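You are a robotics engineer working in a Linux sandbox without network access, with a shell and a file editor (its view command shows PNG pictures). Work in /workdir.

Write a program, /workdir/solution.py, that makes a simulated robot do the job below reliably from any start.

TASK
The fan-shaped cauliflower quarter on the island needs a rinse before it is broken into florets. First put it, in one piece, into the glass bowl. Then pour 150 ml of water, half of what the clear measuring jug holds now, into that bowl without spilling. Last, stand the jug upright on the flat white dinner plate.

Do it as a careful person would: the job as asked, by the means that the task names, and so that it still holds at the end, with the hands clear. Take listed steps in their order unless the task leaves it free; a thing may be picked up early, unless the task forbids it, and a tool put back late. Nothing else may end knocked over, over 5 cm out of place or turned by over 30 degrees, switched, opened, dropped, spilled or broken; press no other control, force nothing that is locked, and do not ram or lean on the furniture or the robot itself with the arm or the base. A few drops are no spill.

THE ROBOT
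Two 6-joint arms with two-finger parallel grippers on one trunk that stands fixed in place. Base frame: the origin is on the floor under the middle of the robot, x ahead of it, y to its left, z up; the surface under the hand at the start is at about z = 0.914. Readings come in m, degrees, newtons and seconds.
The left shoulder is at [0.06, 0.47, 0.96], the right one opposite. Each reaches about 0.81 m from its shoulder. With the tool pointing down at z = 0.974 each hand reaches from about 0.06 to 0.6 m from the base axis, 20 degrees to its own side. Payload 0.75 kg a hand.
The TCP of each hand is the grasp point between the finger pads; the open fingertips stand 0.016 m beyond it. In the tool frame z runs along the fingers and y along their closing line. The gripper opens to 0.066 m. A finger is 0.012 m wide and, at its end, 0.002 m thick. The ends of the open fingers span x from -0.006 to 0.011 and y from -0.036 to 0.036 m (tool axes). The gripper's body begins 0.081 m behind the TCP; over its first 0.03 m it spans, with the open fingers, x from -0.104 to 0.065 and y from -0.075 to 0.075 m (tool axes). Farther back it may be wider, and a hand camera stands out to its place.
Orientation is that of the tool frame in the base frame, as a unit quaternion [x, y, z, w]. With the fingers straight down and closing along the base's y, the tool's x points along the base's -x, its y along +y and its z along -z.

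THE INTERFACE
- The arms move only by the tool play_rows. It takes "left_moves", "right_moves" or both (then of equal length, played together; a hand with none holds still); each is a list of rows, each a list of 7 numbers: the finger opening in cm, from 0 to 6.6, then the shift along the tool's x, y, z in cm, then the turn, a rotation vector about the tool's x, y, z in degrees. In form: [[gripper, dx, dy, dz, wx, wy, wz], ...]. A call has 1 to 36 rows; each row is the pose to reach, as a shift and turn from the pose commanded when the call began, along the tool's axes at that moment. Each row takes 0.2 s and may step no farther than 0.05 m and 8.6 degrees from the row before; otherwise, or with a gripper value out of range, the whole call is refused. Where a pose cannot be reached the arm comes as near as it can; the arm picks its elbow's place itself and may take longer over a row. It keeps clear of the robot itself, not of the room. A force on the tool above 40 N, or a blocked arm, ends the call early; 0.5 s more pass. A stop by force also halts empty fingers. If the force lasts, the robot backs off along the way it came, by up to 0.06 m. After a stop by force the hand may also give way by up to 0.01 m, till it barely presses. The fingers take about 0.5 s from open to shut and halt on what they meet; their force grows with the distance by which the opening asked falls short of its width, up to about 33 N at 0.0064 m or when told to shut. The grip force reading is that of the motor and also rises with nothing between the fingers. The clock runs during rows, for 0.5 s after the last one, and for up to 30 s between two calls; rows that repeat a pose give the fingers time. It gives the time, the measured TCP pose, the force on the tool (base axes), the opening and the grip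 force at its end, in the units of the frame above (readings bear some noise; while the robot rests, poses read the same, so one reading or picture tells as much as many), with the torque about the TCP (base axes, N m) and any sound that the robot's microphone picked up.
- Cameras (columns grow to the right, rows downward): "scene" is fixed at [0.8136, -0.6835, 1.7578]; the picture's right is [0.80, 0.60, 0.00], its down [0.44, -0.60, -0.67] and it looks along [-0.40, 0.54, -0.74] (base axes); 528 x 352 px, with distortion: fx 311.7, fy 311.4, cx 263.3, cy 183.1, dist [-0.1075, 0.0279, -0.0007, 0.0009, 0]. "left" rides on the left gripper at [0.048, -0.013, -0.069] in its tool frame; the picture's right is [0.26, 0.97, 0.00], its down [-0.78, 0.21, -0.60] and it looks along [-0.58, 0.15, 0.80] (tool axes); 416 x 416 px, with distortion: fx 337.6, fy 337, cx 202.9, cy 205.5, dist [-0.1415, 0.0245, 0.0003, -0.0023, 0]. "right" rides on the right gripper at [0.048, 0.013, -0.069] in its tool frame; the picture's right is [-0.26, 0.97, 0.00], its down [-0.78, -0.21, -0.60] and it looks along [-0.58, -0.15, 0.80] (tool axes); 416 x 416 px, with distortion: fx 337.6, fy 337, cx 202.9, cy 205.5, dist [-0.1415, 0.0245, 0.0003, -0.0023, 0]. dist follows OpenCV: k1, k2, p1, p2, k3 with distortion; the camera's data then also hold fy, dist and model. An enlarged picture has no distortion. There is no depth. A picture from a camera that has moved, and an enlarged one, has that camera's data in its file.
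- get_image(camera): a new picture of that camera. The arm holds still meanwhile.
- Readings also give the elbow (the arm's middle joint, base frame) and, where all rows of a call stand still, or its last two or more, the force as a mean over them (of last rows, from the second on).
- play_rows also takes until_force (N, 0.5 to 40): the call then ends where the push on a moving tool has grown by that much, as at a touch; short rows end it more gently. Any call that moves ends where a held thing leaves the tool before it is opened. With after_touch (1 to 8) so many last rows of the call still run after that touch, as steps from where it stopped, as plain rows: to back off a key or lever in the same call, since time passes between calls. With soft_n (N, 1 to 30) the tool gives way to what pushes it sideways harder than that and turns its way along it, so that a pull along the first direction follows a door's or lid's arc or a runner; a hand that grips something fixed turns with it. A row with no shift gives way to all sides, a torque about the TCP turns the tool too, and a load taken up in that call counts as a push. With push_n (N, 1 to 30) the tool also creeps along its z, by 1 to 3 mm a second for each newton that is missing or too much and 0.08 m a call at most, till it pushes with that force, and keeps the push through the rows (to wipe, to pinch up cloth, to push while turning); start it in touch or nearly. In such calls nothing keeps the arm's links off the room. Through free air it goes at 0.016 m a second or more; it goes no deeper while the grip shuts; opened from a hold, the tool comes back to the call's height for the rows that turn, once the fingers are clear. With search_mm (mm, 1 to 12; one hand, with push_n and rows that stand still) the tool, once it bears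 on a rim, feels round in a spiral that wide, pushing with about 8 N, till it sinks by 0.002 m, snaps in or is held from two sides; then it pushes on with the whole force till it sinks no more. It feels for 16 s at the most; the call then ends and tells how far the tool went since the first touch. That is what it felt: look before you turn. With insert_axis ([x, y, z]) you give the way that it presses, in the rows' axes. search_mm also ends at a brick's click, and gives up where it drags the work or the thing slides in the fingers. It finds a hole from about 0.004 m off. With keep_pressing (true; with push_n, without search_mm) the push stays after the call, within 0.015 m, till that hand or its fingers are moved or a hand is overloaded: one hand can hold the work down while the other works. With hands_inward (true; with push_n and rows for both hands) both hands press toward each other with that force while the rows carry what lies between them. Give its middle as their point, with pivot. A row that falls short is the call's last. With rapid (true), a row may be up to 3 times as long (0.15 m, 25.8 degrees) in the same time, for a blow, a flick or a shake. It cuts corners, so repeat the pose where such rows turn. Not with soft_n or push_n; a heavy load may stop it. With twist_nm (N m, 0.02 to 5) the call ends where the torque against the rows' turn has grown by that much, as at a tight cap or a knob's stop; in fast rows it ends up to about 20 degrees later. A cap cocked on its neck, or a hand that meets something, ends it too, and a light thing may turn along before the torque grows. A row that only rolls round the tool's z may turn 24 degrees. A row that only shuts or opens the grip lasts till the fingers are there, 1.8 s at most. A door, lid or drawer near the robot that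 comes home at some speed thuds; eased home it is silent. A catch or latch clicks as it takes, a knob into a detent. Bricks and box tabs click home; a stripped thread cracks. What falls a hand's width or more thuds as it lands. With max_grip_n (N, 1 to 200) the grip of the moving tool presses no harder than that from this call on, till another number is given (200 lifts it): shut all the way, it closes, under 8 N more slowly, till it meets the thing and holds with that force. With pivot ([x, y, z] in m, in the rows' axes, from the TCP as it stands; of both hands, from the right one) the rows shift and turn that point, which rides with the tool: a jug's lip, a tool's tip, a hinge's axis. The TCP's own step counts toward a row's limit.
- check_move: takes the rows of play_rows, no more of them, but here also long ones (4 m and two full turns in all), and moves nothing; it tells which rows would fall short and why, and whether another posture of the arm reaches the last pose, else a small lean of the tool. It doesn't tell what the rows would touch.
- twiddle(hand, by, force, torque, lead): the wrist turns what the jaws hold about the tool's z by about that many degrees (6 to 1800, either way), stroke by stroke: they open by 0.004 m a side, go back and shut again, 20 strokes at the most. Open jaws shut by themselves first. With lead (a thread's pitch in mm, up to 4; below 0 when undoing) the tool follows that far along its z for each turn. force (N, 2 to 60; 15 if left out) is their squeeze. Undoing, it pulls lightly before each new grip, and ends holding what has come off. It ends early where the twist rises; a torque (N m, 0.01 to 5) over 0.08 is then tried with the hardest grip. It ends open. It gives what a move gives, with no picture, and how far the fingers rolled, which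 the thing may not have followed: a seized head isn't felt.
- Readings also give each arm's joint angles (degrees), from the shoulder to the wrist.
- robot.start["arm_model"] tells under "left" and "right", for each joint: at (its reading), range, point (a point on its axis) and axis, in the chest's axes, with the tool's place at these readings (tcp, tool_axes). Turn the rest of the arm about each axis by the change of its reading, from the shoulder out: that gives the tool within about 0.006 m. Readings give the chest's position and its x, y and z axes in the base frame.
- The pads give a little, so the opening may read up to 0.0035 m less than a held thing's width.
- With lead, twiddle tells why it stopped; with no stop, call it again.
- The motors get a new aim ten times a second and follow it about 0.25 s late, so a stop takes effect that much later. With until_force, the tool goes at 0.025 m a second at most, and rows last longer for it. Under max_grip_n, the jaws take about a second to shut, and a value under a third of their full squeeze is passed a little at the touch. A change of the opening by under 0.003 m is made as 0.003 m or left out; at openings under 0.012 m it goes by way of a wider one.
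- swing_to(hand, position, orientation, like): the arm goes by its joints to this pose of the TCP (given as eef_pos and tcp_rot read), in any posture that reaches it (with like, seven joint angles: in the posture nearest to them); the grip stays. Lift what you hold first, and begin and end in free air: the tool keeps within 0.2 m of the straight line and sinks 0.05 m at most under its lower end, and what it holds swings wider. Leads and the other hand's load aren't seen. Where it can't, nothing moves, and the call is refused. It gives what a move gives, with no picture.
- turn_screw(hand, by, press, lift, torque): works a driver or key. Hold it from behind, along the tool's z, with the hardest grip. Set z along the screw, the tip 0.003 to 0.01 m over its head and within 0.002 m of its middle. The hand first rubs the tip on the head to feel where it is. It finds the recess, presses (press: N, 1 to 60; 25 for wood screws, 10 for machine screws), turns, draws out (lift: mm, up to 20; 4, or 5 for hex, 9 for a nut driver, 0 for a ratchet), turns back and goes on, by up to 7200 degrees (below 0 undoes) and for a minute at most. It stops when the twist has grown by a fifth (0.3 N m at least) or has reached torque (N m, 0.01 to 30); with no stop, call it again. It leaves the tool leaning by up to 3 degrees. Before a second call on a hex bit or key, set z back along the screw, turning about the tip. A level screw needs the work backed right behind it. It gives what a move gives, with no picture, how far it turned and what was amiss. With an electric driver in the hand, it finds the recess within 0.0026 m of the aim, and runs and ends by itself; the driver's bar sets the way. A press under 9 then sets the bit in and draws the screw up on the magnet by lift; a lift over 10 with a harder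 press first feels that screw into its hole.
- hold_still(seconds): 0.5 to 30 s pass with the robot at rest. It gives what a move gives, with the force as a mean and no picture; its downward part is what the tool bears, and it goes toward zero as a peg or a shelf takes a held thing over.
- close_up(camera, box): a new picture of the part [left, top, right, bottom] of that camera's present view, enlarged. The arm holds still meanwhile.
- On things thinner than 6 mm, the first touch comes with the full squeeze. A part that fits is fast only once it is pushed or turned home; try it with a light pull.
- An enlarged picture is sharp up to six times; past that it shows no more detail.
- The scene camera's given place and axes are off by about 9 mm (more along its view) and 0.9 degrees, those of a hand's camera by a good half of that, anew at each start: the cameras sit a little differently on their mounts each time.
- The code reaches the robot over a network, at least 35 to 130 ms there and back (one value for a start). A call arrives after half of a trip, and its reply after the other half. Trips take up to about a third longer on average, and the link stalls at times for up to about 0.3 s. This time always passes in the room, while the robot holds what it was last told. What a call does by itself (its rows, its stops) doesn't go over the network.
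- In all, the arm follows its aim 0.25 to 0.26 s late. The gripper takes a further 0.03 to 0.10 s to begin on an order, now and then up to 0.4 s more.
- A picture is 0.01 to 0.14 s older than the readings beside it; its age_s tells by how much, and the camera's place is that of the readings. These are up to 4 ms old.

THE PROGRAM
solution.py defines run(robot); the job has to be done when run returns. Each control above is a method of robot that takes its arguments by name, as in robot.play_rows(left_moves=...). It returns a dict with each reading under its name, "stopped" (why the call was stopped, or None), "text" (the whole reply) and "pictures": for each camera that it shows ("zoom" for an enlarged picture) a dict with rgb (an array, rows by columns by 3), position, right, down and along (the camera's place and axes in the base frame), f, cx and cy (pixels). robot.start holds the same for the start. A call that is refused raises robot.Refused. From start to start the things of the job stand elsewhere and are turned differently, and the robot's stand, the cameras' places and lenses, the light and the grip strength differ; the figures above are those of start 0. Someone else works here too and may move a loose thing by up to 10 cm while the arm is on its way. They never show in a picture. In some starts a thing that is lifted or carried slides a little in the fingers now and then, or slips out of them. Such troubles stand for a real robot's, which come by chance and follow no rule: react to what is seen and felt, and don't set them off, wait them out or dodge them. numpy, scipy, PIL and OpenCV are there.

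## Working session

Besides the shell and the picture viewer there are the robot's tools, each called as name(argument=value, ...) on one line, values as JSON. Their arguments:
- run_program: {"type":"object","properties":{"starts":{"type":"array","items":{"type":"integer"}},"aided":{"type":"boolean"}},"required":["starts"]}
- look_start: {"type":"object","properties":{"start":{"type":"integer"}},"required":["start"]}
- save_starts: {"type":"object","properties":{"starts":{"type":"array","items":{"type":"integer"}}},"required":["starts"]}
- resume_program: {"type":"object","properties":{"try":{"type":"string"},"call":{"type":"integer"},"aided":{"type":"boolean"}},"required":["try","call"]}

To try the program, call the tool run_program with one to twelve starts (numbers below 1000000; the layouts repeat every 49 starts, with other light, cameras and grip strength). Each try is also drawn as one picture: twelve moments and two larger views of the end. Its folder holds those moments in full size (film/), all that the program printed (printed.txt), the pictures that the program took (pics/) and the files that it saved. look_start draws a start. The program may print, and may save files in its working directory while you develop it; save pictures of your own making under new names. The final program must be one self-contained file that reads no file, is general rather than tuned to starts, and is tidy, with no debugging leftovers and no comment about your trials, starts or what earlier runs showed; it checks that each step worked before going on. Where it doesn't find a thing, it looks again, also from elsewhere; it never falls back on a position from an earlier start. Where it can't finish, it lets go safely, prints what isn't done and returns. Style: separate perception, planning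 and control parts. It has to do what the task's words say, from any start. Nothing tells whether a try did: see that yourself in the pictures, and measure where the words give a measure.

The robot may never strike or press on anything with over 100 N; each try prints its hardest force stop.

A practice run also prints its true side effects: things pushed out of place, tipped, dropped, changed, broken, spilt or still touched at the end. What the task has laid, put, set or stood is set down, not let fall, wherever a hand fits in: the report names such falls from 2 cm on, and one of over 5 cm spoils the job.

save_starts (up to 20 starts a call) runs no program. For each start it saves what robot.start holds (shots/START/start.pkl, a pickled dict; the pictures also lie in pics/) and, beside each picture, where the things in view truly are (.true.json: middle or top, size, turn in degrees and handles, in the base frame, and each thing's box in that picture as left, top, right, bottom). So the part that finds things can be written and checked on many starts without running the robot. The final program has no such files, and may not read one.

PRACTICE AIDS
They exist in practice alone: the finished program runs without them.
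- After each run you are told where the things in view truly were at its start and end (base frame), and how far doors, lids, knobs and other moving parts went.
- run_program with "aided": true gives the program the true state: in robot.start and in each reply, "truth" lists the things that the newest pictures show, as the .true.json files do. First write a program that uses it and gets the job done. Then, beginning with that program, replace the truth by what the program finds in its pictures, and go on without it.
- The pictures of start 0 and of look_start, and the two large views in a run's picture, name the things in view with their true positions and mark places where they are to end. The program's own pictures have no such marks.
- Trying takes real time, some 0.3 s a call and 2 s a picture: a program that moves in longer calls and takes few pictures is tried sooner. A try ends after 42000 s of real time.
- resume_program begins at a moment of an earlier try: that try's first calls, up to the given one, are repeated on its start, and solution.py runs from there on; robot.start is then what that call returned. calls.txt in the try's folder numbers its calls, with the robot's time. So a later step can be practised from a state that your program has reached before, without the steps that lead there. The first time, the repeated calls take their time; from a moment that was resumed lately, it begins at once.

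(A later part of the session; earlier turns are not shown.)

```bash
cd /workdir; cat src/a_geometry.py src/h_control.py
```

```text
import collections
import heapq
import itertools

import cv2
import numpy as np
from scipy import ndimage
from scipy.spatial.transform import Rotation

# ----------------------------------------------------------------------------
# Geometry
# ----------------------------------------------------------------------------

X, Y, Z = np.eye(3)
TABLE = 0.914
PORTION = 150.0


def unit(v):
    v = np.asarray(v, float)
    return v / (np.linalg.norm(v, axis=-1, keepdims=True) + 1e-12)


def heading(deg):
    """Level unit vector(s) at the given bearing."""
    a = np.radians(deg)
    return np.stack([np.cos(a), np.sin(a), np.zeros_like(a)], -1)


def bearing(v):
    return float(np.degrees(np.arctan2(v[1], v[0])))


def wrap(deg):
    return (deg + 180.0) % 360.0 - 180.0


def rotation(rotvec_deg):
    return cv2.Rodrigues(np.radians(np.asarray(rotvec_deg, float)))[0]


def rotvec(matrix):
    return Rotation.from_matrix(matrix[:3, :3]).as_rotvec(degrees=True)


def pose(turn=np.eye(3), place=(0, 0, 0)):
    T = np.eye(4)
    T[:3, :3], T[:3, 3] = turn, place
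    return T


def inverse(T):
    return pose(T[:3, :3].T, -T[:3, :3].T @ T[:3, 3])


def apply(T, points):
    return np.asarray(points, float) @ T[:3, :3].T + T[:3, 3]


def frame(z_axis, y_axis, place):
    """The pose with this z axis whose y axis is nearest to the given one."""
    z = unit(z_axis)
    y = unit(y_axis - z * np.dot(y_axis, z))
    return pose(np.column_stack([np.cross(y, z), y, z]), place)


def aimed(towards, pitch, place):
    """The tool pointing at a bearing and pitched down, its fingers closing level."""
    ahead = heading(towards)
    return frame(ahead * np.cos(np.radians(pitch)) - Z * np.sin(np.radians(pitch)), np.cross(Z, ahead), place)


def shifted(T, by):
    return pose(T[:3, :3], T[:3, 3] + by)


def backed(T, distance):
    """The tool pose drawn back along its own fingers."""
    return shifted(T, -distance * T[:3, 2])


def turned(T, rotvec_deg, centre):
    R = rotation(rotvec_deg)
    return pose(R @ T[:3, :3], centre + R @ (T[:3, 3] - centre))


def spins(T, angles):
    return [turned(T, Z * a, T[:3, 3]) for a in angles]


def upright_turn(T):
    """The shortest turn from upright to the lean of T."""
    return pose(rotation(unit(np.cross(Z, T[:3, 2])) * tilt_of(T)))


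def standing(place, yaw=0.0, height=TABLE):
    return pose(rotation(Z * yaw), (place[0], place[1], height))


def yaw_of(T):
    return bearing(T[:3, 0])


def tilt_of(T):
    return float(np.degrees(np.arccos(np.clip(T[2, 2], -1, 1))))


def gap(A, B):
    """Distance (m) and angle (degrees) between two poses."""
    return np.linalg.norm(A[:3, 3] - B[:3, 3]), np.linalg.norm(rotvec(inverse(A) @ B))


def level_distance(a, b):
    return float(np.hypot(a[0] - b[0], a[1] - b[1]))


def between(A, B, step, turn):
    """Poses after A up to B, at most step (m) and turn (degrees) apart."""
    distance, angle = gap(A, B)
    count = max(1, int(np.ceil(max(distance / step, angle / turn))))
    spin = rotvec(inverse(A) @ B)
    return [pose(A[:3, :3] @ rotation(spin * s), A[:3, 3] + (B[:3, 3] - A[:3, 3]) * s)
            for s in np.arange(1, count + 1) / count]


def through(poses, step, turn):
    """The path from the first pose through the others, in short steps."""
    return poses[:1] + [T for A, B in zip(poses, poses[1:]) for T in between(A, B, step, turn)]


# ----------------------------------------------------------------------------
# Control: the hands
# ----------------------------------------------------------------------------


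class Setback(Exception):
    """A step did not work out; it may be tried again."""


class Link:
    """The robot's controls and its newest readings."""

    def __init__(self, robot):
        self.robot, self.readings = robot, dict(robot.start)

    def call(self, control, **arguments):
        try:
            reply = getattr(self.robot, control)(**arguments)
        except self.robot.Refused as refusal:
            raise Setback(f"{control} was refused: {refusal}") from refusal
        self.readings.update(reply)
        return reply


class Hand:
    """One arm. Its joints are soft and stick, so each is aimed past its goal by as much as it was seen to trail."""

    WIDE = 0.066
    # Degrees by which each joint trails as its angle falls and as it rises, with the wrist half a metre out.
    TRAIL = np.array([(-0.2, -2.2, -0.85, -0.4, -0.35, -0.3), (0.2, 0.0, 0.05, 0.3, 0.15, 0.3)])

    def __init__(self, link, side):
        self.link, self.side, self.arm = link, side, Arm(side, link.readings)
        self.opening = self.WIDE
        self.home, self.home_posture = self.pose, self.joints
        self.goal = self.aim = self.pose
        self.trail, self.rising = self.TRAIL, np.zeros(6, bool)

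    def reading(self, name):
        return self.link.readings[f"{self.side}_{name}"]

    @property
    def pose(self):
        return pose(Rotation.from_quat(self.reading("tcp_rot")).as_matrix(), self.reading("eef_pos"))

    @property
    def joints(self):
        return np.delete(self.reading("joint angles"), 2)

    @property
    def width(self):
        return self.reading("gripper_width")

    @property
    def parked(self):
        return gap(self.goal, self.home)[0] < 0.02

    def balls(self):
        return self.arm.balls([self.pose])[0]

    def check(self, reply):
        if reply["stopped"]:
            self.goal = self.aim = self.pose
            raise Setback(reply["stopped"])

    def play(self, aims, **options):
        for first in range(0, len(aims), 36):
            steps = [inverse(self.aim) @ T for T in aims[first:first + 36]]
            rows = [[100 * self.opening, *(100 * T[:3, 3]).tolist(), *rotvec(T).tolist()] for T in steps]
            reply = self.link.call("play_rows", **{f"{self.side}_moves": rows}, **options)
            self.aim = self.aim @ steps[-1]
            self.check(reply)

    def leverage(self, T):
        """How much more each joint trails at this pose: the shoulder's share grows with the reach."""
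        wrist = backed(T, Arm.HAND)[:3, 3]
        return np.array([1, max(level_distance(wrist, self.arm.shoulder), 0.2) / 0.5, 1, 1, 1, 1])

    def follow(self, poses, step=0.03, turn=6.0, rest=1):
        """Move through the poses, by step metres and turn degrees a row, and stay for rest rows."""
        path = through([self.goal] + poses, step, turn)[1:]
        passed, *way = self.arm.way([self.pose] + path, self.joints)
        aims = []
        for T, joints in zip(path, way):
            moves = np.abs(joints - passed) > 0.06
            self.rising, passed = np.where(moves, joints > passed, self.rising), np.where(moves, joints, passed)
            aims.append(joints + np.choose(self.rising, self.trail) * self.leverage(T))
        aims = self.arm.tool_poses(aims)
        self.goal = poses[-1]
        self.play(through([self.aim] + aims, 0.048, 8.4)[1:] + aims[-1:] * rest)

    def learn(self):
        """Note how far the joints stayed behind in the last move, which has to have ended in free air."""
        reached, wanted = self.arm.way([self.pose, self.goal], self.joints)
        behind = wanted - reached
        behind[[3, 5]] -= (behind[[3, 5]] - behind[[3, 5]].mean()) * max(0, 1 - abs(wanted[4]) / 20)
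        seen = np.clip(np.choose(self.rising, self.trail) + behind / self.leverage(self.goal), -7, 7)
        self.trail = np.array([np.where(self.rising, np.minimum(self.trail[0], seen), seen),
                               np.where(self.rising, seen, np.maximum(self.trail[1], seen))])

    def trim(self, rounds=3, tolerance=0.0015):
        """After a move in free air, correct the aim until the tool is at its goal."""
        for _ in range(rounds):
            self.learn()
            distance, angle = gap(self.pose, self.goal)
            if distance < tolerance and angle < 600 * tolerance:
                return
            self.follow([self.goal])

    def reach(self, T, step=0.015, tolerance=0.0015):
        self.follow([T], step, 5)
        self.trim(tolerance=tolerance)

    def swing(self, T, posture):
        reply = self.link.call("swing_to", hand=self.side, position=T[:3, 3].tolist(),
                               orientation=Rotation.from_matrix(T[:3, :3]).as_quat().tolist(),
                               like=np.insert(posture, 2, 0).tolist())
        self.goal = self.aim = T
        self.check(reply)

    def fingers(self, opening, rows=4, **options):
        self.opening = opening
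        self.play([self.aim] * rows, **options)

    def shut(self, force, rows=8):
        self.fingers(0.0, rows, max_grip_n=force)
```

```bash
cd /workdir; cat src/f_arm.py src/g_plan.py
```

```text
# ----------------------------------------------------------------------------
# Planning: reach and clearance
# ----------------------------------------------------------------------------


class Arm:
    """Closed-form kinematics of one arm, and the room that it takes up."""

    UPPER, FOREARM, HAND = np.hypot(0.3, 0.06), 0.3, 0.2
    CRANK = np.arctan2(0.06, 0.3)
    # Balls (x, y, z, radius) that cover the gripper, in the tool frame.
    BALLS = np.array([(0, 0.025, 0, 0.012), (0, -0.025, 0, 0.012), (0, 0.032, -0.035, 0.018),
                      (0, -0.032, -0.035, 0.018), (0, 0.042, -0.07, 0.025), (0, -0.042, -0.07, 0.025),
                      (0, 0.045, -0.098, 0.032), (0, -0.045, -0.098, 0.032), (0.043, 0, -0.085, 0.022),
                      (-0.075, 0, -0.1, 0.032), (0, 0, -0.115, 0.042), (0, 0, -0.16, 0.04),
                      (0, 0, -0.2, 0.04)])

    def __init__(self, side, start):
        model = start["arm_model"][side]
        self.side = side
        self.shoulder = np.add(start["chest position"], model["point"][1])
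        self.signs = np.array([-1, 1, 1, -1, 1, -1] if side == "left" else [1] * 6)
        self.low, self.high = np.delete(np.array(model["range"], float), 2, axis=0).T

    def solve(self, poses):
        """For each pose: the joint angles (wrist bent forward), the elbow and the reach to spare."""
        poses = np.asarray(poses)
        wrist = poses[:, :3, 3] - self.HAND * poses[:, :3, 2] - self.shoulder
        span = np.linalg.norm(wrist, axis=1)
        spare = self.UPPER + self.FOREARM - span
        span = np.clip(span, 0.05, self.UPPER + self.FOREARM - 1e-5)
        swivel = np.arctan2(wrist[:, 1], wrist[:, 0])
        lean = (np.arctan2(np.hypot(wrist[:, 0], wrist[:, 1]), wrist[:, 2])
                - np.arccos((self.UPPER ** 2 + span ** 2 - self.FOREARM ** 2) / (2 * self.UPPER * span)))
        bend = np.arccos((span ** 2 - self.UPPER ** 2 - self.FOREARM ** 2) / (2 * self.UPPER * self.FOREARM))
        forearm = Rotation.from_euler("ZY", np.column_stack([swivel, lean + bend])).as_matrix()
        M = forearm.transpose(0, 2, 1) @ poses[:, :3, :3]
        joints = np.column_stack([swivel, lean - self.CRANK, bend + self.CRANK,
                                  np.arctan2(M[:, 1, 2], M[:, 0, 2]), np.arccos(np.clip(M[:, 2, 2], -1, 1)),
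                                  np.arctan2(M[:, 2, 1], -M[:, 2, 0])])
        elbow = self.shoulder + self.UPPER * (np.sin(lean)[:, None] * heading(np.degrees(swivel))
                                              + np.cos(lean)[:, None] * Z)
        return np.degrees(joints) * self.signs, elbow, spare

    def tool_poses(self, joints):
        swivel, lean, bend, *wrist = np.radians(np.asarray(joints) * self.signs).T
        upper, forearm = (Rotation.from_euler("ZY", np.column_stack([swivel, a]))
                          for a in (lean + self.CRANK, lean + bend))
        turns = (forearm * Rotation.from_euler("ZYZ", np.column_stack(wrist))).as_matrix()
        places = (self.shoulder + upper.apply(Z * self.UPPER) + forearm.apply(Z * self.FOREARM)
                  + turns[:, :, 2] * self.HAND)
        return [pose(R, p) for R, p in zip(turns, places)]

    def postures(self, poses):
        """The two ways in which the wrist can follow the poses, as joint angles."""
        joints = self.solve(poses)[0]
        for way in (joints, joints * (1, 1, 1, 1, -1, 1) + (0, 0, 0, 180, 0, 180)):
            way = way.copy()
            way[0] = wrap(way[0])
            yield np.unwrap(way, period=360, axis=0)

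    def way(self, poses, now):
        """The joint angles along the poses for an arm that begins near the angles now."""
        return min(self.postures(poses), key=lambda way: np.abs(way[0] - now).sum())

    def strain(self, poses, now=None):
        """How awkward a path is (inf if it cannot be followed), and the posture to begin it in."""
        cost = penalty(self.solve(poses)[2].min(), 0.008, 0.05)
        ways = list(self.postures(poses)) if now is None else [self.way(poses, now)]
        costs = [penalty(np.minimum(way - self.low, self.high - way).min(), 5, 30)
                 + 0.3 * penalty(np.abs(way[:, 4]).min(), -1, 15)
                 + 0.1 * np.abs(way[:, 3]).max() / 180 for way in ways]
        return cost + min(costs), ways[int(np.argmin(costs))][0]

    def balls(self, poses):
        """Balls that cover the gripper and the forearm at each pose."""
        poses = np.asarray(poses)
        hand = placed_balls(poses, self.BALLS)
        wrist, elbow = hand[:, -1:], np.insert(self.solve(poses)[1], 3, 0.04, axis=1)[:, None]
        return np.concatenate([hand, wrist + (elbow - wrist) * np.linspace(0.2, 1, 5)[:, None]], axis=1)


def penalty(room, least, ample):
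    """0 with ample room, rising to 1 with the least room, inf below that."""
    return np.inf if room < least else max(0.0, (ample - room) / (ample - least)) ** 2


def placed_balls(poses, balls):
    poses = np.asarray(poses)
    centres = balls[:, :3] @ poses[:, :3, :3].transpose(0, 2, 1) + poses[:, None, :3, 3]
    return np.concatenate([centres, np.broadcast_to(balls[:, 3:], centres.shape[:2] + (1,))], axis=2)


def clearance(balls, things):
    """The least gap between the balls and the things ({kind: pose}), each taken as a cone on the table."""
    x, y, z, radius = np.reshape(balls, (-1, 4)).T[:, :, None]
    cx, cy, foot, top, height = np.array([(*T[:2, 3], *kind.SOLID) for kind, T in things.items()]).T
    beside = np.hypot(x - cx, y - cy) - foot - (top - foot) * np.clip((z - TABLE) / height, 0, 1)
    above = z - TABLE - height
    outside = np.hypot(np.maximum(beside, 0), np.maximum(above, 0))
    return float(np.min(outside + np.minimum(np.maximum(beside, above), 0) - radius))


def separation(balls, others):
    a, b = np.reshape(balls, (-1, 1, 4)), np.reshape(others, (1, -1, 4))
    return float(np.min(np.linalg.norm(a[..., :3] - b[..., :3], axis=2) - a[..., 3] - b[..., 3]))


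def without(things, kind):
    return {k: T for k, T in things.items() if k is not kind}


def tool_cost(arm, poses, things, now=None):
    """The cost of taking the tool along the poses (inf if it cannot be done), and the posture to begin in."""
    cost, posture = arm.strain(poses, now)
    if np.isfinite(cost):
        cost += penalty(clearance(arm.balls(poses), things), 0.012, 0.045)
    return cost, posture


def free_route(arm, start, now, goal, posture, things, other_arm):
    """Legs through free air to a goal in a given posture: (pose, None) goes straight, (pose, joints) swings."""
    def raised(T, by):
        return shifted(T, by * (Z - 0.4 * unit((T[:3, 3] - arm.shoulder) * (1, 1, 0))))

    def room(poses):
        balls = arm.balls(poses)
        return min(clearance(balls, things), separation(balls, other_arm) - 0.02,
                   np.min(balls[..., 2] - balls[..., 3]) - TABLE)

    def straight(poses, joints):
        path = through(poses, 0.02, 5)
        way = arm.way(path, joints)
        followed = (arm.solve(path)[2].min() > 0.002 and np.all((way > arm.low) & (way < arm.high))
                    and np.abs(np.diff(way, axis=0)).max() < 30)
        return way[-1], room(path) if followed else -np.inf

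    leaving, arriving = (min(0.035, room([T]) - 0.005) for T in (start, goal))
    end, free = straight([start, goal], now)
    if free > min(leaving, arriving) and np.abs(end - posture).max() < 30 and gap(start, goal)[0] < 0.15:
        return [(goal, None)]
    for up, down in sorted(itertools.product(np.arange(0, 0.25, 0.04), repeat=2), key=sum):
        A, B = raised(start, up), raised(goal, down)
        (first, out), (last, back) = straight([start, A], now), straight([goal, B], posture)
        if out > leaving and back > arriving and room(arm.tool_poses(np.linspace(first, last, 30))) > 0.045:
            return [(A, None)] * bool(up) + [(B, last)] + [(goal, None)] * bool(down)
    return None


def viewpoints(arm, camera, point, distance, things, other_arm, clutter=(), towards=None):
    """Tool poses, with postures, from which the hand's camera has a clear view of the point; best first."""
    options = []
    outward, keenness = (bearing(point - arm.shoulder), 0.1) if towards is None else (towards, 1.0)
    for aside, pitch, far in itertools.product(range(-75, 76, 15), (55, 65, 75, 85), (1.0, 1.25, 1.6)):
        T = aimed(outward + aside, pitch, np.zeros(3))
        eye = T @ camera @ pose(rotation(X * 7))
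        T = shifted(T, point - eye[:3, 3] - distance * far * eye[:3, 2])
        cost, posture = arm.strain([T])
        balls = arm.balls([T])
        sight = np.insert(point - np.outer(np.linspace(0.02, distance * far, 12), eye[:3, 2]), 3, 0, axis=1)
        cost += (penalty(clearance(balls, things), 0.05, 0.09) + penalty(separation(balls, other_arm), 0.07, 0.14)
                 + 2 * penalty(separation(sight, other_arm), -0.05, 0.07)
                 + keenness * abs(aside) / 75 + 0.01 * abs(pitch - 75) + 0.5 * (far - 1))
        for place in clutter:
            cost += 0.5 * abs(unit((place - point) * (1, 1, 0)) @ unit(eye[:3, 2] * (1, 1, 0))) ** 2
        if np.isfinite(cost):
            options.append((cost, T, posture))
    return [option[1:] for option in sorted(options, key=lambda option: option[0])]


# ----------------------------------------------------------------------------
# Planning: how to handle the quarter
# ----------------------------------------------------------------------------

FINGER_MIDDLE, FINGERTIP = 0.0026, 0.016


def from_fingertips(T):
    """The tool pose that puts the point midway between the fingertips at T."""
    return T @ pose(place=(-FINGER_MIDDLE, 0, -FINGERTIP))


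class Cradle:
    """Lifting the narrow end on two fingers rolls the quarter onto its broad end."""

    OPENING = 0.026
    AXIS, NARROW_END = heading(19), heading(109)
    CONTACT = 0.002 * AXIS + 0.058 * NARROW_END - 0.002 * Z
    TOOL = from_fingertips(aimed(-71, 30, CONTACT))
    ROLLS_BY = -0.04 * NARROW_END
    LOOKS = ((0, 0, -0.11), (0, 0, -0.055))

    @classmethod
    def tools(cls):
        return [(0.0, cls.TOOL)]

    @classmethod
    def path(cls, Q):
        tool, axis, rolling = Q @ cls.TOOL, Q[:3, :3] @ cls.AXIS, cls.rolling()
        path = [shifted(tool, apply(Q, point) - apply(Q, cls.CONTACT)) for point in rolling]
        return path, shifted(path[-1], 0.05 * np.cross(Z, axis) + 0.02 * Z)

    @classmethod
    def rolling(cls):
        T = np.eye(4)
        floor = Quarter.POINTS[:, 2].min()
        for _ in range(17):
            yield apply(T, cls.CONTACT)
            points = apply(T, Quarter.POINTS)
            T = turned(T, 3 * cls.AXIS, points[points[:, 2] < points[:, 2].min() + 0.002].mean(axis=0))
            T = shifted(T, Z * (floor - apply(T, Quarter.POINTS)[:, 2].min()))


class Pinch:
    """The raised end of the propped quarter, between the coring cut and the underside."""

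    OPENING, FORCE, WIDTHS = 0.056, 10.0, (0.022, 0.041)
    NORMAL = Quarter.NORMALS[2]
    END = unit(np.cross(NORMAL, heading(17.7)))
    ACROSS = np.cross(END, NORMAL)
    STRAIGHT = from_fingertips(frame(-END, 0.05 * ACROSS - NORMAL, 0.005 * ACROSS + 0.057 * END + 0.0145 * NORMAL))
    LOOKS = ((0.05, 0, -0.1), (0.02, 0, -0.055), (0, 0, -0.025))

    @classmethod
    def tools(cls):
        """The grips with their prices: swivelling about the closing line lengthens the arm's reach."""
        return [(abs(angle) / 40, turned(cls.STRAIGHT, cls.STRAIGHT[:3, 1] * angle, backed(cls.STRAIGHT, -0.011)[:3, 3]))
                for angle in range(-48, 49, 8)]


def in_bowl(Q, bowl, above=0.0):
    """The quarter, turned as Q, where it lies deepest in the bowl without touching; raised by above."""
    points = Quarter.POINTS @ Q[:3, :3].T

    def height(aside):
        return np.max(np.interp(np.hypot(*(points[:, :2] + aside).T), *Bowl.INSIDE) - points[:, 2])

    aside = min(itertools.product(np.arange(-0.02, 0.021, 0.004), repeat=2), key=height)
    return pose(Q[:3, :3], bowl[:3, 3] + (*aside, height(aside) + above))


def way_into_bowl(arm, now, Q, held, things):
    """The cost and the poses of the held quarter from Q, up past the rim and over it to the bowl's floor."""
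    top = Z * (TABLE + Bowl.SOLID[2] + Quarter.PROPPED_HEIGHT + 0.03)
    others = without(without(things, Bowl), Quarter)

    def cost(way):
        return tool_cost(arm, [T @ held for T in through(way, 0.03, 10)], others, now)[0]

    def rising_cost(way):
        balls = placed_balls(through(way[1:], 0.02, 10)[1:], np.insert(Quarter.POINTS, 3, 0, axis=1))
        return (cost(way) + min(penalty(clearance(balls, without(things, Quarter)), -0.01, 0.02), 3.0)
                + 3 * level_distance(way[0][:3, 3], way[-1][:3, 3]))

    rising = min(([Q, shifted(Q, Z * 0.015), pose(Q[:3, :3], Q[:3, 3] * (1, 1, 0) + top + (*aside, 0))]
                  for aside in itertools.product(np.arange(-0.075, 0.076, 0.025), repeat=2)), key=rising_cost)
    ends = [in_bowl(T, things[Bowl]) for T in spins(Q, range(-90, 91, 10))]
    way = min((rising + [pose(end[:3, :3], end[:3, 3] * (1, 1, 0) + top), end] for end in ends),
              key=lambda way: cost(way) + 0.002 * gap(Q, way[-1])[1])
    return cost(way), way


# ----------------------------------------------------------------------------
# Planning: how to handle the jug
# ----------------------------------------------------------------------------


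class Grip:
    """A way for one arm to hold the jug: by the handle to carry it, or by the rim to turn it where it stands."""

    LOOKS = ((0, 0, -0.055),)
    # Under the jug's weight, hand and jug hang lower than the readings say.
    DROOP = shifted(turned(np.eye(4), -6 * Y, np.array([Jug.HANDLE, 0, 0.094])), -0.015 * Z)

    def __init__(self, arm, tool, carries):
        self.arm, self.tool, self.carries = arm, tool, carries
        self.opening = 0.034 if carries else 0.05
        self.widths = (0.004, 0.016) if carries else (-0.001, 0.016)
        self.price = 1.0 if carries else 1.3

    @classmethod
    def every(cls, arms):
        for arm, side in itertools.product(arms, (90, -90)):
            on_handle = aimed(side, HANDLE_PITCH, (Jug.HANDLE, 0, 0.106 - 0.0004 * HANDLE_PITCH))
            yield cls(arm, on_handle @ pose(place=(-FINGER_MIDDLE, 0, HANDLE_DEPTH)), True)
            for at in (-135, -105, -75, -45, 45, 75, 105, 135):
                yield cls(arm, aimed(at + side, 45, heading(at) * 0.059 + Z * 0.137), False)

    def cost(self, jugs, things, now=None):
        """The cost of moving the held jug along these poses, and the posture to begin in."""
        cost, posture = tool_cost(self.arm, [J @ self.tool for J in jugs], things, now)
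        if np.isfinite(cost):
            cost += penalty(clearance(placed_balls(jugs, Jug.BALLS), things), 0.0, 0.03)
        return cost, posture

    def cost_at_rest(self, J, things):
        """The cost of taking or leaving the jug where it stands at J."""
        tool = J @ self.tool
        return tool_cost(self.arm, [backed(tool, 0.07), tool, shifted(tool, Z * 0.05)], things)[0]


HANDLE_PITCH, HANDLE_DEPTH = 30, 0.006


def pouring(bowl, side, tilt):
    """The jug's pose at a tilt, pouring from a bearing of the bowl: upright it hangs beside the rim."""
    out, height = (np.interp(tilt, (0, 50, 60), values) for values in ((0.14, 0.035, 0.03), (0.195, 0.175, 0.16)))
    R = rotation(Z * side) @ rotation(-Y * tilt)
    return pose(R, bowl[:3, 3] + heading(side) * out + Z * height - R @ Jug.LIP)


def carrying(start, end, height, long_way):
    """The jug's poses from start to end, upright, with its base at least this high between them."""
    spin = wrap(yaw_of(end) - yaw_of(start))
    spin -= 360 * np.sign(spin) * long_way
    shares = np.linspace(0, 1, 2 + int(max(abs(spin) / 8, level_distance(start[:3, 3], end[:3, 3]) / 0.03)))
    return ([start] + [standing(start[:3, 3] + (end - start)[:3, 3] * s, yaw_of(start) + spin * s, TABLE + height)
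                       for s in shares] + [end])


class Carry:
    """One hold on the jug: the grip, the jug's path, and the bowl's side if the path leads to the pour."""

    def __init__(self, grip, path, posture, side):
        self.grip, self.path, self.posture, self.side = grip, path, posture, side


class JugRoutes:
    """The cheapest chain of holds that takes the jug to the bowl and then onto the plate.

    Between two holds the jug rests on the table, where the other hand or another grip takes over.
    """

    YAWS = range(0, 360, 15)
    TILTS = (0, 12, 25, 38, 50, 62, 76)

    def __init__(self, grips, things, table, last_rest):
        self.grips, self.jug, self.things = grips, things[Jug], without(things, Jug)
        in_place = spins(last_rest, self.YAWS)
        on_table = in_place + [standing(place, yaw) for place in self.free_spots(table) for yaw in self.YAWS]
        self.rests = on_table + [standing(things[Plate][:3, 3], yaw, TABLE + Plate.FLOOR) for yaw in self.YAWS]
        self.on_plate = np.arange(len(self.rests)) >= len(on_table)
        self.tiltings = [[pouring(things[Bowl], side, t) for t in self.TILTS] for side in self.YAWS]
        self.holds = np.array([[g.cost_at_rest(J, self.things) if g.carries or i < len(in_place) else np.inf
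                                for i, J in enumerate(self.rests)] for g in grips])
        crowding = [penalty(clearance(placed_balls([J], Jug.BALLS), self.things), 0.008, 0.04) for J in on_table]
        self.leavings = self.holds + np.pad(crowding, (0, len(self.YAWS)))
        self.pours = np.array([[g.cost(tilting, self.things)[0] if g.carries else np.inf
                                for tilting in self.tiltings] for g in grips])
        self.after = self.costs_to_go(np.where(self.on_plate, 0.0, np.inf), np.inf)
        self.after_pour = (self.leavings + self.after).min(axis=1)
        self.before = self.costs_to_go(np.full(len(self.rests), np.inf), self.pours.min(axis=1) + self.after_pour)

    def free_spots(self, table):
        """Places between the bowl and the plate, well inside the table's edge, with room for the jug."""
        middle = (self.things[Bowl][:2, 3] + self.things[Plate][:2, 3]) / 2
        spots = [middle + shift for shift in itertools.product(np.arange(-0.16, 0.161, 0.04), repeat=2)]
        return [p for p in spots if cv2.pointPolygonTest(table, tuple(p), True) > 0.07
                and clearance([(*p, TABLE + z, 0.06) for z in (0.02, 0.1)], self.things) > 0.02]

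    def costs_to_go(self, costs, finishing):
        """For each rest, the least cost to the job's end if all ways between rests were free."""
        prices = np.array([g.price for g in self.grips])
        for _ in range(4):
            onward = np.minimum((self.leavings + costs).min(axis=1), finishing)
            via = (self.holds + (prices + onward)[:, None]).min(axis=0)
            costs = np.where(self.on_plate, costs, np.minimum(costs, via))
        return costs

    def moves(self, start, rest, to_pour, held):
        """What may come next: (cost, estimate of what follows, grip's index, rest's index, side's index)."""
        for g in range(len(self.grips)) if held is None else [held]:
            taking = self.grips[g].price + self.holds[g, rest] if held is None else 0
            to_go = self.before if to_pour else self.after
            for r in np.flatnonzero(np.isfinite(taking + self.leavings[g] + to_go)):
                yield taking + self.leavings[g, r] + effort(start, self.rests[r]), to_go[r], g, r, None
            for s in np.flatnonzero(np.isfinite(taking + self.pours[g] + self.after_pour[g]) & to_pour):
                yield taking + self.pours[g, s] + effort(start, self.tiltings[s][0]), self.after_pour[g], g, None, s

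    def best_way(self, start, now, g, r, s):
        """The added cost and the Carry for a move, over or around what is in between."""
        grip, best = self.grips[g], (np.inf, None)
        ending = [self.rests[r]] if s is None else self.tiltings[s]
        for height, long_way in itertools.product((0.065, 0.135) if grip.carries else (0.0,), (False, True)):
            path = carrying(start, ending[0], height, long_way)
            followed, posture = grip.arm.strain([J @ grip.tool for J in path + ending], now)
            if np.isfinite(followed):
                cost = 0.4 * grip.cost(path[1:-1], self.things, posture)[0] + 0.3 * (height > 0.1)
                if cost < best[0]:
                    best = cost, Carry(grip, path, posture, None if s is None else self.YAWS[s])
        return best

    def chain(self, to_pour, held=None, now=None):
        """The Carries from the jug's present pose to the job's end, or None; held is the grip it is in."""
        queue, order, visited = [], itertools.count(), set()

        def branch(spent, chain, start, rest, to_pour, held, now):
            for cost, to_go, *move in self.moves(start, rest, to_pour, held):
                heapq.heappush(queue, (spent + cost + 1.2 * to_go, next(order), spent + cost,
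                                       chain, start, now, to_pour, move, None))

        branch(0, [], self.jug, 0, to_pour, None if held is None else self.grips.index(held), now)
        for _ in range(1500):
            if not queue:
                break
            key, _, spent, chain, start, now, to_pour, (g, r, s), carry = heapq.heappop(queue)
            state = (r, to_pour) if s is None else (g, s, "pour")
            if state in visited:
                continue
            if carry is None:
                cost, carry = self.best_way(start, now, g, r, s)
                if carry:
                    heapq.heappush(queue, (key + cost, next(order), spent + cost,
                                           chain, start, now, to_pour, (g, r, s), carry))
                continue
            visited.add(state)
            if s is not None:
                posture = carry.grip.arm.way([J @ carry.grip.tool for J in carry.path], carry.posture)[-1]
                branch(spent, chain + [carry], carry.path[-1], None, False, g, posture)
            elif self.on_plate[r]:
                return chain + [carry]
            else:
                branch(spent, chain + [carry], self.rests[r], r, to_pour, None, None)
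        return None


def effort(start, end):
    return 0.3 * level_distance(start[:3, 3], end[:3, 3]) + 0.001 * abs(wrap(yaw_of(end) - yaw_of(start)))


class Dosing:
    """Tilts that pour the portion in ever smaller helpings, each corrected by what the last one left."""

    def __init__(self, volume):
        self.left, self.goal = volume, volume - PORTION
        self.tilt = None

    def reached(self, tilt):
        self.tilt = tilt

    def next_tilt(self, left):
        """The next tilt, given the millilitres left in the jug; None when enough is poured."""
        excess, flowed = left - self.goal, self.left - left > 5
        self.left = left
        if excess < 7:
            return None
        if self.tilt is None:
            return Jug.tilt_leaving(self.goal + 0.55 * excess)
        if not flowed:
            return self.tilt + np.clip(0.02 * excess, 0.4, 3)
        return self.tilt + Jug.tilt_leaving(self.goal + 0.4 * max(excess - 25, 0)) - Jug.tilt_leaving(left)
```

```bash
cd /workdir; cat src/i_workspace.py src/j_job.py
```

```text
# ----------------------------------------------------------------------------
# Control: looking around and moving among the things
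# ----------------------------------------------------------------------------


Sighting = collections.namedtuple("Sighting", "score pose view")


class Workspace:
    """The hands, the cameras, and where the things were last seen."""

    MIDDLE, EXTENT = np.array([0.5, 0.0, TABLE]), (0.3, 0.62)
    SURE, ENOUGH = 0.5, 0.33

    def __init__(self, robot):
        self.link = Link(robot)
        self.hands = {side: Hand(self.link, side) for side in ("left", "right")}
        self.cameras = Cameras(self.link, self.hands)
        self.things, self.table = {}, None
        self.level = Jug.level(2 * PORTION)
        self.holder = None

    def other(self, hand):
        return self.hands["left" if hand.side == "right" else "right"]

    def travel(self, hand, T, posture):
        """Take an empty hand through free air, moving the other aside if it is in the way."""
        other = self.other(hand)
        legs = free_route(hand.arm, hand.pose, hand.joints, T, posture, self.things, other.balls())
        if legs is None and T is not hand.home and other is not self.holder and not other.parked:
            self.park(other)
            return self.travel(hand, T, posture)
        if legs is None:
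            raise Setback(f"the {hand.side} hand has no free way")
        for goal, joints in legs:
            if joints is None:
                hand.follow([goal], rest=0)
            else:
                hand.swing(goal, joints)

    def park(self, hand):
        if not hand.parked:
            self.travel(hand, hand.home, hand.home_posture)

    def stand_off(self, hand, point, distance, busy=None, choice=0, **wishes):
        """Aim a hand's camera at the point, clear of the balls that the other arm takes up."""
        busy = self.other(hand).balls() if busy is None else busy
        options = viewpoints(hand.arm, self.cameras.on_tool[hand.side], point, distance, self.things, busy, **wishes)
        for _ in range(choice):
            options = [o for o in options if gap(o[0], options[0][0])[0] > 0.15]
        if not options:
            raise Setback(f"the {hand.side} camera has no clear view")
        self.travel(hand, *options[0])
        hand.follow([options[0][0]], rest=2)

    def outline(self, kind):
        return Jug.filled(self.level) if kind is Jug else kind.outline

    def fit(self, kind, view, guess, reach):
        """The agreement and pose of a resting thing within reach of a guess."""
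        if kind is Jug:
            return fit_jug(view, self.outline(Jug), guess, reach)
        if kind is Quarter:
            return fit_quarter(view, guess, reach)
        return fit_around(view, kind.outline, [guess], reach)

    def candidates(self, kind, view):
        """Likely places of a thing anywhere in a picture, leaving out those that other things take up."""
        guesses, shape = kind.search(self.MIDDLE + X * 0.3 * (kind is Block), self.level)
        found = scan(view, shape, guesses, self.EXTENT, 0.008 if kind is Quarter else 0.005, 12)
        return [T for _, T in found if self.has_room(kind, T)]

    def has_room(self, kind, T):
        return all(level_distance(T[:3, 3], U[:3, 3]) > 0.7 * (kind.SOLID[0] + other.SOLID[0])
                   for other, U in without(self.things, kind).items() if {kind, other} != {Jug, Plate})

    def enlarged(self, camera, kind, T):
        return self.cameras.view(camera, kind.middle(T), kind.SIZE + 0.04)

    def search(self, camera, kind):
        """Fits of a thing at the likely places in a camera's picture."""
        for place in self.candidates(kind, self.cameras.view(camera))[:3]:
            guess = pose(self.things.get(kind, np.eye(4))[:3, :3], place[:3, 3])
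            yield self.fit(kind, self.enlarged(camera, kind, guess), guess, 0.035)

    def scene_fits(self, kind):
        if kind in self.things:
            yield self.fit(kind, self.enlarged("scene", kind, self.things[kind]), self.things[kind], 0.035)
        yield from self.search("scene", kind)

    def all_fits(self, kind):
        """Fits of a thing, from the quickest look to the most thorough."""
        yield from self.scene_fits(kind)
        for hand in self.hands.values():
            if hand is not self.holder:
                side = np.sign(hand.arm.shoulder[1])
                point = self.things[kind][:3, 3] if kind in self.things else self.MIDDLE + Y * side * 0.15
                self.stand_off(hand, point, 0.45)
                yield from self.search(hand.side, kind)
                self.park(hand)
        yield from self.search("scene", kind)

    def note(self, kind, fits, enough):
        """Note a thing's place from the first sure fit or else the best one; False if none is good enough."""
        best = (0.0, None)
        for fit in fits:
            best = max(best, fit, key=lambda f: f[0])
            if best[0] > self.SURE:
                break
        if best[0] >= enough:
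            self.things[kind] = kind.resting(best[1])
        return best[0] >= enough

    def recheck(self, kind):
        """Note where a resting thing is now, if the scene camera can tell."""
        self.note(kind, self.scene_fits(kind), self.ENOUGH + 0.1)

    def locate(self, kind):
        """Find a resting thing anew, and note where it is."""
        if not self.note(kind, self.all_fits(kind), self.ENOUGH):
            raise Setback(f"the {kind.__name__.lower()} is nowhere to be seen")
        return self.things[kind]

    def survey(self):
        for kind in (Bowl, Plate, Quarter, Jug):
            self.locate(kind)
        view = self.cameras.view("scene")
        for guess in self.candidates(Block, view)[:1]:
            self.things[Block] = Block.resting(fit_near(view, Block.outline, guess, 3)[1])
        self.table = table_outline(view, np.array([T[:2, 3] for T in self.things.values()]))

    def look_closely(self, hand, kind, guess, reach):
        """The pose of a thing, as the hand that is about to take it sees it."""
        view = self.cameras.view(hand.side)
        if kind is Quarter:
            fit = fit_around(view, Quarter.outline, spins(guess, (0, -10, 10)), reach, lean=4.0)
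        else:
            fit = fit_around(view, self.outline(kind), [guess], reach, spin=1.5)
        if fit[0] < self.ENOUGH:
            raise Setback(f"the {kind.__name__.lower()} is not where it was")
        return fit[1]

    def register(self, kind, T):
        """Shift what the scene camera sees so that it agrees with a hand that sees the thing at T."""
        known = self.things[kind]
        score, seen = fit_around(self.enlarged("scene", kind, known), self.outline(kind), [known], 0.02)
        shift = (T - seen)[:3, 3] * (1, 1, 0)
        if score > self.ENOUGH + 0.1 and np.linalg.norm(shift) < 0.06:
            self.cameras.scene_shift += shift
            self.things = {k: shifted(U, shift) for k, U in self.things.items()}
            self.table = np.float32(self.table + shift[:2])
        self.things[kind] = kind.resting(T)

    def approach(self, hand, kind, T, tool, posture, looks):
        """Bring the open hand up to a thing in stages, with a new look at each; gives the thing's pose."""
        self.travel(hand, backed(T @ tool @ pose(place=looks[0]), max(0.08 + looks[0][2], 0)), posture)
        for stage, look in enumerate(looks):
            hand.reach(T @ tool @ pose(place=look), tolerance=0.005)
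            T = self.look_closely(hand, kind, T, 0.04 if look[2] < -0.08 else 0.02)
            if stage == 0 and kind is Quarter:
                self.register(kind, T)
            if not np.isfinite(hand.arm.strain([T @ tool], hand.joints)[0]):
                raise Setback(f"the {kind.__name__.lower()} is out of reach")
        return T

    def watch(self, worker, point, busy=None, **wishes):
        """Aim the other hand's camera at a point that the working hand comes to, if it can be done."""
        try:
            self.stand_off(self.other(worker), point, 0.42, busy, **wishes)
        except Setback:
            self.park(self.other(worker))

    def compare(self, camera, kind, expected, reference):
        """One camera's Sighting of the held thing, placed by what it sees of a resting reference thing."""
        known = self.things[reference]
        if not all(self.cameras.faces(camera, p) for p in (kind.middle(expected), reference.middle(known))):
            return Sighting(0.0, None, None)
        score, base = fit_around(self.enlarged(camera, reference, known), reference.outline, [known], 0.05)
        if score < self.ENOUGH:
            return Sighting(0.0, None, None)
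        view = self.enlarged(camera, kind, expected)
        view.pose = pose(place=known[:3, 3]) @ inverse(upright_turn(base)) @ pose(place=-base[:3, 3]) @ view.pose
        view.doubt = (0.0, 0.3)
        held = fit_around(view, self.outline(kind), [expected], 0.045, rise=0.02, lean=6.0, spin=5.0)
        return Sighting(min(score + 0.1, held[0]), held[1], view)

    def relate(self, kind, expected, reference):
        """A Sighting of the held thing among the resting ones."""
        self.recheck(reference)
        observer, best = self.other(self.holder).side, Sighting(0.0, None, None)
        for camera, move in ((observer, False), ("scene", False), (observer, True)):
            if move:
                self.watch(self.holder, kind.middle(expected), choice=1)
            best = max(best, self.compare(camera, kind, expected, reference), key=lambda s: s.score)
            if best.score > self.ENOUGH + 0.1:
                break
        if best.score < self.ENOUGH:
            raise Setback(f"the {kind.__name__.lower()} is not to be seen in the hand")
        return best


# ----------------------------------------------------------------------------
# Control: the job
# ----------------------------------------------------------------------------


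class QuarterJob:
    """Putting the quarter into the bowl in one piece."""

    RELEASE_HEIGHT = 0.007

    def __init__(self, space):
        self.space = space

    def done(self):
        space = self.space
        bowl = space.locate(Bowl)
        centre = bowl[:3, 3] + Z * 0.055
        return paleness(space.cameras.view("scene", centre, 0.17), centre, 0.04) > 0.6

    def step(self):
        Q = self.space.locate(Quarter)
        if Quarter.propped(Q):
            self.move_into_bowl(Q)
        else:
            self.prop_up(Q)

    def choose_hand(self, Q, method):
        """The hand, its pose on the quarter and its posture that suit the method best."""
        options = []
        for hand, (price, tool) in itertools.product(self.space.hands.values(), method.tools()):
            path = [Q @ tool @ pose(place=look) for look in method.LOOKS] + [Q @ tool]
            cost, posture = tool_cost(hand.arm, path, without(self.space.things, Quarter))
            if method is Pinch and np.isfinite(cost):
                cost += way_into_bowl(hand.arm, posture, Q, tool, self.space.things)[0]
            options.append((cost + price, hand, tool, posture))
        cost, *choice = min(options, key=lambda option: option[0])
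        if not np.isfinite(cost):
            raise Setback("no hand can get at the quarter's narrow end")
        return choice

    def prop_up(self, Q):
        space = self.space
        hand, tool, posture = self.choose_hand(Q, Cradle)
        Q = space.approach(hand, Quarter, Q, tool, posture, Cradle.LOOKS)
        path, away = Cradle.path(Q)
        hand.opening = Cradle.OPENING
        hand.reach(backed(path[0], 0.012))
        hand.follow(path, step=0.006, rest=3)
        hand.follow([away], step=0.008)
        hand.fingers(Hand.WIDE, 2)
        space.things[Quarter] = Quarter.resting(Q @ pose(Quarter.PROPPED, Cradle.ROLLS_BY))
        space.park(hand)

    def pinch(self, hand, Q, tool, posture):
        Q = self.space.approach(hand, Quarter, Q, tool, posture, Pinch.LOOKS)
        hand.opening = Pinch.OPENING
        hand.follow([backed(Q @ tool, 0.003)], step=0.006, rest=0)
        hand.reach(Q @ tool)
        hand.shut(2.0)
        if not Pinch.WIDTHS[0] < hand.width < Pinch.WIDTHS[1]:
            raise Setback("the fingers did not meet the quarter's narrow end")
        hand.shut(Pinch.FORCE, 5)
        self.space.holder = hand
        return Q

    def move_into_bowl(self, Q):
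        space = self.space
        hand, tool, posture = self.choose_hand(Q, Pinch)
        ends = [Q @ tool, in_bowl(Q, space.things[Bowl], 0.12) @ tool]
        space.watch(hand, space.things[Bowl][:3, 3] + Z * 0.1, hand.arm.balls(ends))
        Q = self.pinch(hand, Q, tool, posture)
        held, unloaded = inverse(Q) @ hand.goal, hand.trail
        space.recheck(Bowl)
        cost, way = way_into_bowl(hand.arm, hand.joints, Q, held, space.things)
        if not np.isfinite(cost):
            raise Setback("there is no way from the quarter to the bowl")
        hand.follow([way[1] @ held], step=0.004, rest=0)
        hand.follow([way[2] @ held], step=0.008)
        hand.trim(1)
        hand.follow([way[3] @ held], step=0.015, turn=4)
        hand.trim()
        del space.things[Quarter]
        for above in (0.03, self.RELEASE_HEIGHT):
            self.lower(hand, held, above)
        hand.fingers(Hand.WIDE, 5)
        space.holder, hand.trail = None, unloaded
        hand.follow([backed(hand.goal, 0.08)], step=0.01)
        for free in space.hands.values():
            space.park(free)

    def lower(self, hand, held, above):
        """Centre the held quarter over the bowl, then lower it to this height above its resting place."""
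        for _ in range(3):
            if hand.width < Pinch.WIDTHS[0] - 0.005:
                raise Setback("the quarter slipped out")
            Q = self.space.relate(Quarter, hand.pose @ inverse(held), Bowl).pose
            shift = (in_bowl(Q, self.space.things[Bowl], above) - Q)[:3, 3]
            hand.reach(shifted(hand.pose, shift * (1, 1, 0)), 0.008)
            if np.linalg.norm(shift[:2]) < 0.02:
                return hand.reach(shifted(hand.goal, Z * shift[2]), 0.006)
        raise Setback("the quarter does not come over the bowl")


class JugJob:
    """Pouring the portion into the bowl and standing the jug on the plate."""

    def __init__(self, space):
        self.space = space
        self.grips = list(Grip.every([hand.arm for hand in space.hands.values()]))
        self.dosing = None
        self.poured = False
        self.last_rest = self.hand = self.grip = self.held = self.unloaded = None

    def done(self):
        if not self.poured:
            return False
        jug, plate = (self.space.locate(kind) for kind in (Jug, Plate))
        return level_distance(jug[:3, 3], plate[:3, 3]) < Plate.FLOOR_RADIUS - Jug.FOOT

    def plan(self):
        space = self.space
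        routes = JugRoutes(self.grips, space.things, space.table, self.last_rest)
        chain = routes.chain(not self.poured, *((self.grip, self.hand.joints) if space.holder else ()))
        if chain is None:
            raise Setback("no way was found to move the jug")
        return chain[0]

    def step(self):
        space = self.space
        for kind in (Bowl, Plate, Jug):
            self.last_rest = space.locate(kind)
        carry = self.take(self.inspect())
        if not carry.grip.carries:
            return self.turn(carry)
        self.lift()
        while carry.side is not None:
            self.carry(carry.path[1:])
            self.pour(carry.side)
            space.things[Jug] = self.hand.goal @ inverse(self.held)
            space.recheck(Plate)
            carry = self.plan()
        self.carry(carry.path[1:-1])
        self.set_down(carry.path[-1])

    def inspect(self):
        """Look at the jug with the hand that is to take it, until the plan fits what that hand sees."""
        space, carry = self.space, self.plan()
        for _ in range(3):
            hand, J = space.hands[carry.grip.arm.side], space.things[Jug]
            space.park(space.other(hand))
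            space.stand_off(hand, apply(J, (0.03, 0, 0.07)), 0.28, towards=bearing((J @ carry.grip.tool)[:3, 2]))
            score, J = space.fit(Jug, space.cameras.view(hand.side), J, 0.05)
            if score < space.ENOUGH + 0.1:
                raise Setback("the jug is not where it was")
            space.register(Jug, J)
            if self.dosing is None:
                self.measure(space.enlarged(hand.side, Jug, J), J, 0.025)
            self.last_rest = space.things[Jug]
            carry = self.plan()
            if carry.grip.arm is hand.arm:
                break
        return carry

    def measure(self, view, J, more=0.003):
        """The millilitres in the upright jug at J, whose level is at most this much above the last one seen."""
        space = self.space
        J = fit_near(view, Jug.outline, J, 6, rise=0.01, spin=3.0, lean=2.0)[1]
        score, level = water_level(view, J, 0.006, space.level + more)
        if score < space.ENOUGH:
            raise Setback("the water's level is not to be seen")
        space.level = level
        return Jug.volume(level)

    def take(self, carry):
        space, grip = self.space, carry.grip
        hand = space.hands[grip.arm.side]
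        J = space.approach(hand, Jug, space.things[Jug], grip.tool, carry.posture, grip.LOOKS)
        hand.opening = grip.opening
        hand.reach(backed(J @ grip.tool, 0.035))
        hand.reach(J @ grip.tool, 0.008)
        hand.shut(200.0 if grip.carries else 15.0)
        if not grip.widths[0] < hand.width < grip.widths[1]:
            raise Setback("the fingers missed the jug")
        self.hand, self.grip, self.unloaded = hand, grip, hand.trail
        self.held = inverse(space.things[Jug]) @ hand.goal
        space.holder = hand
        return carry

    def turn(self, carry):
        self.hand.follow([shifted(J @ self.held, Z * 0.003) for J in carry.path], step=0.008, turn=3, rest=2)
        self.let_go(carry.path[-1])

    def lift(self):
        raised = shifted(self.space.things[Jug], Z * 0.065)
        self.held = inverse(Grip.DROOP) @ self.held
        self.hand.follow([raised @ self.held], step=0.007)
        self.hand.trim()

    def carry(self, path):
        self.hand.follow([path[0] @ self.held], step=0.012)
        self.hand.trim(1)
        self.hand.follow([J @ self.held for J in path], step=0.014, turn=4, rest=2)
        self.hand.trim()

    def pour(self, side):
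        space, hand = self.space, self.hand
        tilting = [pouring(space.things[Bowl], side, t) for t in JugRoutes.TILTS]
        space.things[Jug] = tilting[0]
        space.watch(hand, 0.65 * Jug.middle(tilting[0]) + 0.35 * Bowl.middle(space.things[Bowl]),
                    hand.arm.balls([J @ self.held for J in tilting]), clutter=[space.things[Bowl][:3, 3]])
        self.line_up(side, True)
        for _ in range(10):
            bowl, left = self.line_up(side, self.dosing is None)
            self.dosing = self.dosing or Dosing(left)
            tilt = self.dosing.next_tilt(left)
            if tilt is None:
                self.poured = True
                return space.park(space.other(hand))
            self.dosing.reached(self.tilt(bowl, side, tilt))
        raise Setback("the water does not come out")

    def line_up(self, side, anew):
        """See how the jug hangs beside the bowl; gives the bowl's pose as the hand has to take it, and the volume."""
        space, hand = self.space, self.hand
        seen = space.relate(Jug, hand.pose @ inverse(self.held), Bowl)
        felt = shifted(seen.pose, hand.pose[:3, 3] - apply(seen.pose, self.held[:3, 3]))
        if anew or gap(inverse(felt) @ hand.pose, self.held)[1] > 4:
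            self.held = inverse(felt) @ hand.pose
        bowl = shifted(space.things[Bowl], (felt - seen.pose)[:3, 3])
        hand.reach(pouring(bowl, side, 0) @ self.held, 0.01)
        return bowl, self.measure(seen.view, seen.pose, 0.005)

    def tilt(self, bowl, side, tilt):
        """Tilt the jug over the bowl, let it run out and right it again; gives the tilt that was read."""
        hand = self.hand

        def tools(angles):
            return [pouring(bowl, side, t) @ self.held for t in angles]

        hand.follow(tools(np.arange(3, 49, 3)))
        hand.trim()
        hand.follow(tools(np.linspace(48, tilt, 24)), rest=10)
        self.space.link.call("hold_still", seconds=3)
        read = tilt_of(hand.pose @ inverse(self.held))
        hand.follow(tools([*np.arange(tilt, 0, -3), 0]), rest=4)
        hand.trim()
        return read

    def set_down(self, J):
        space, hand = self.space, self.hand
        hand.reach(shifted(J, Z * 0.05) @ self.held, 0.008)
        if J[2, 3] > TABLE + Plate.FLOOR / 2:
            space.things[Jug] = J
            space.watch(hand, Jug.middle(J))
            for _ in range(3):
                seen = space.relate(Jug, hand.pose @ inverse(self.held), Plate).pose
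                shift = (shifted(space.things[Plate], Z * (Plate.FLOOR + 0.05)) - seen)[:3, 3]
                J = shifted(J, shift)
                hand.reach(shifted(hand.goal, shift), 0.008)
                if np.linalg.norm(shift) < 0.015:
                    break
        hand.follow([J @ self.held], step=0.005, rest=0)
        hand.trail = self.unloaded
        hand.follow([shifted(J, -Z * 0.005) @ Grip.DROOP @ self.held], step=0.004, turn=1, rest=3)
        self.let_go(J)

    def let_go(self, J):
        space, hand = self.space, self.hand
        hand.fingers(self.grip.opening)
        space.holder, space.things[Jug] = None, Jug.resting(J)
        hand.follow([backed(hand.goal, 0.075)], step=0.01)
        hand.fingers(Hand.WIDE, 2)
        for free in space.hands.values():
            space.park(free)


def run(robot):
    space = Workspace(robot)
    space.survey()
    for job in (QuarterJob(space), JugJob(space)):
        for _ in range(8):
            job.step()
            if job.done():
                break
```

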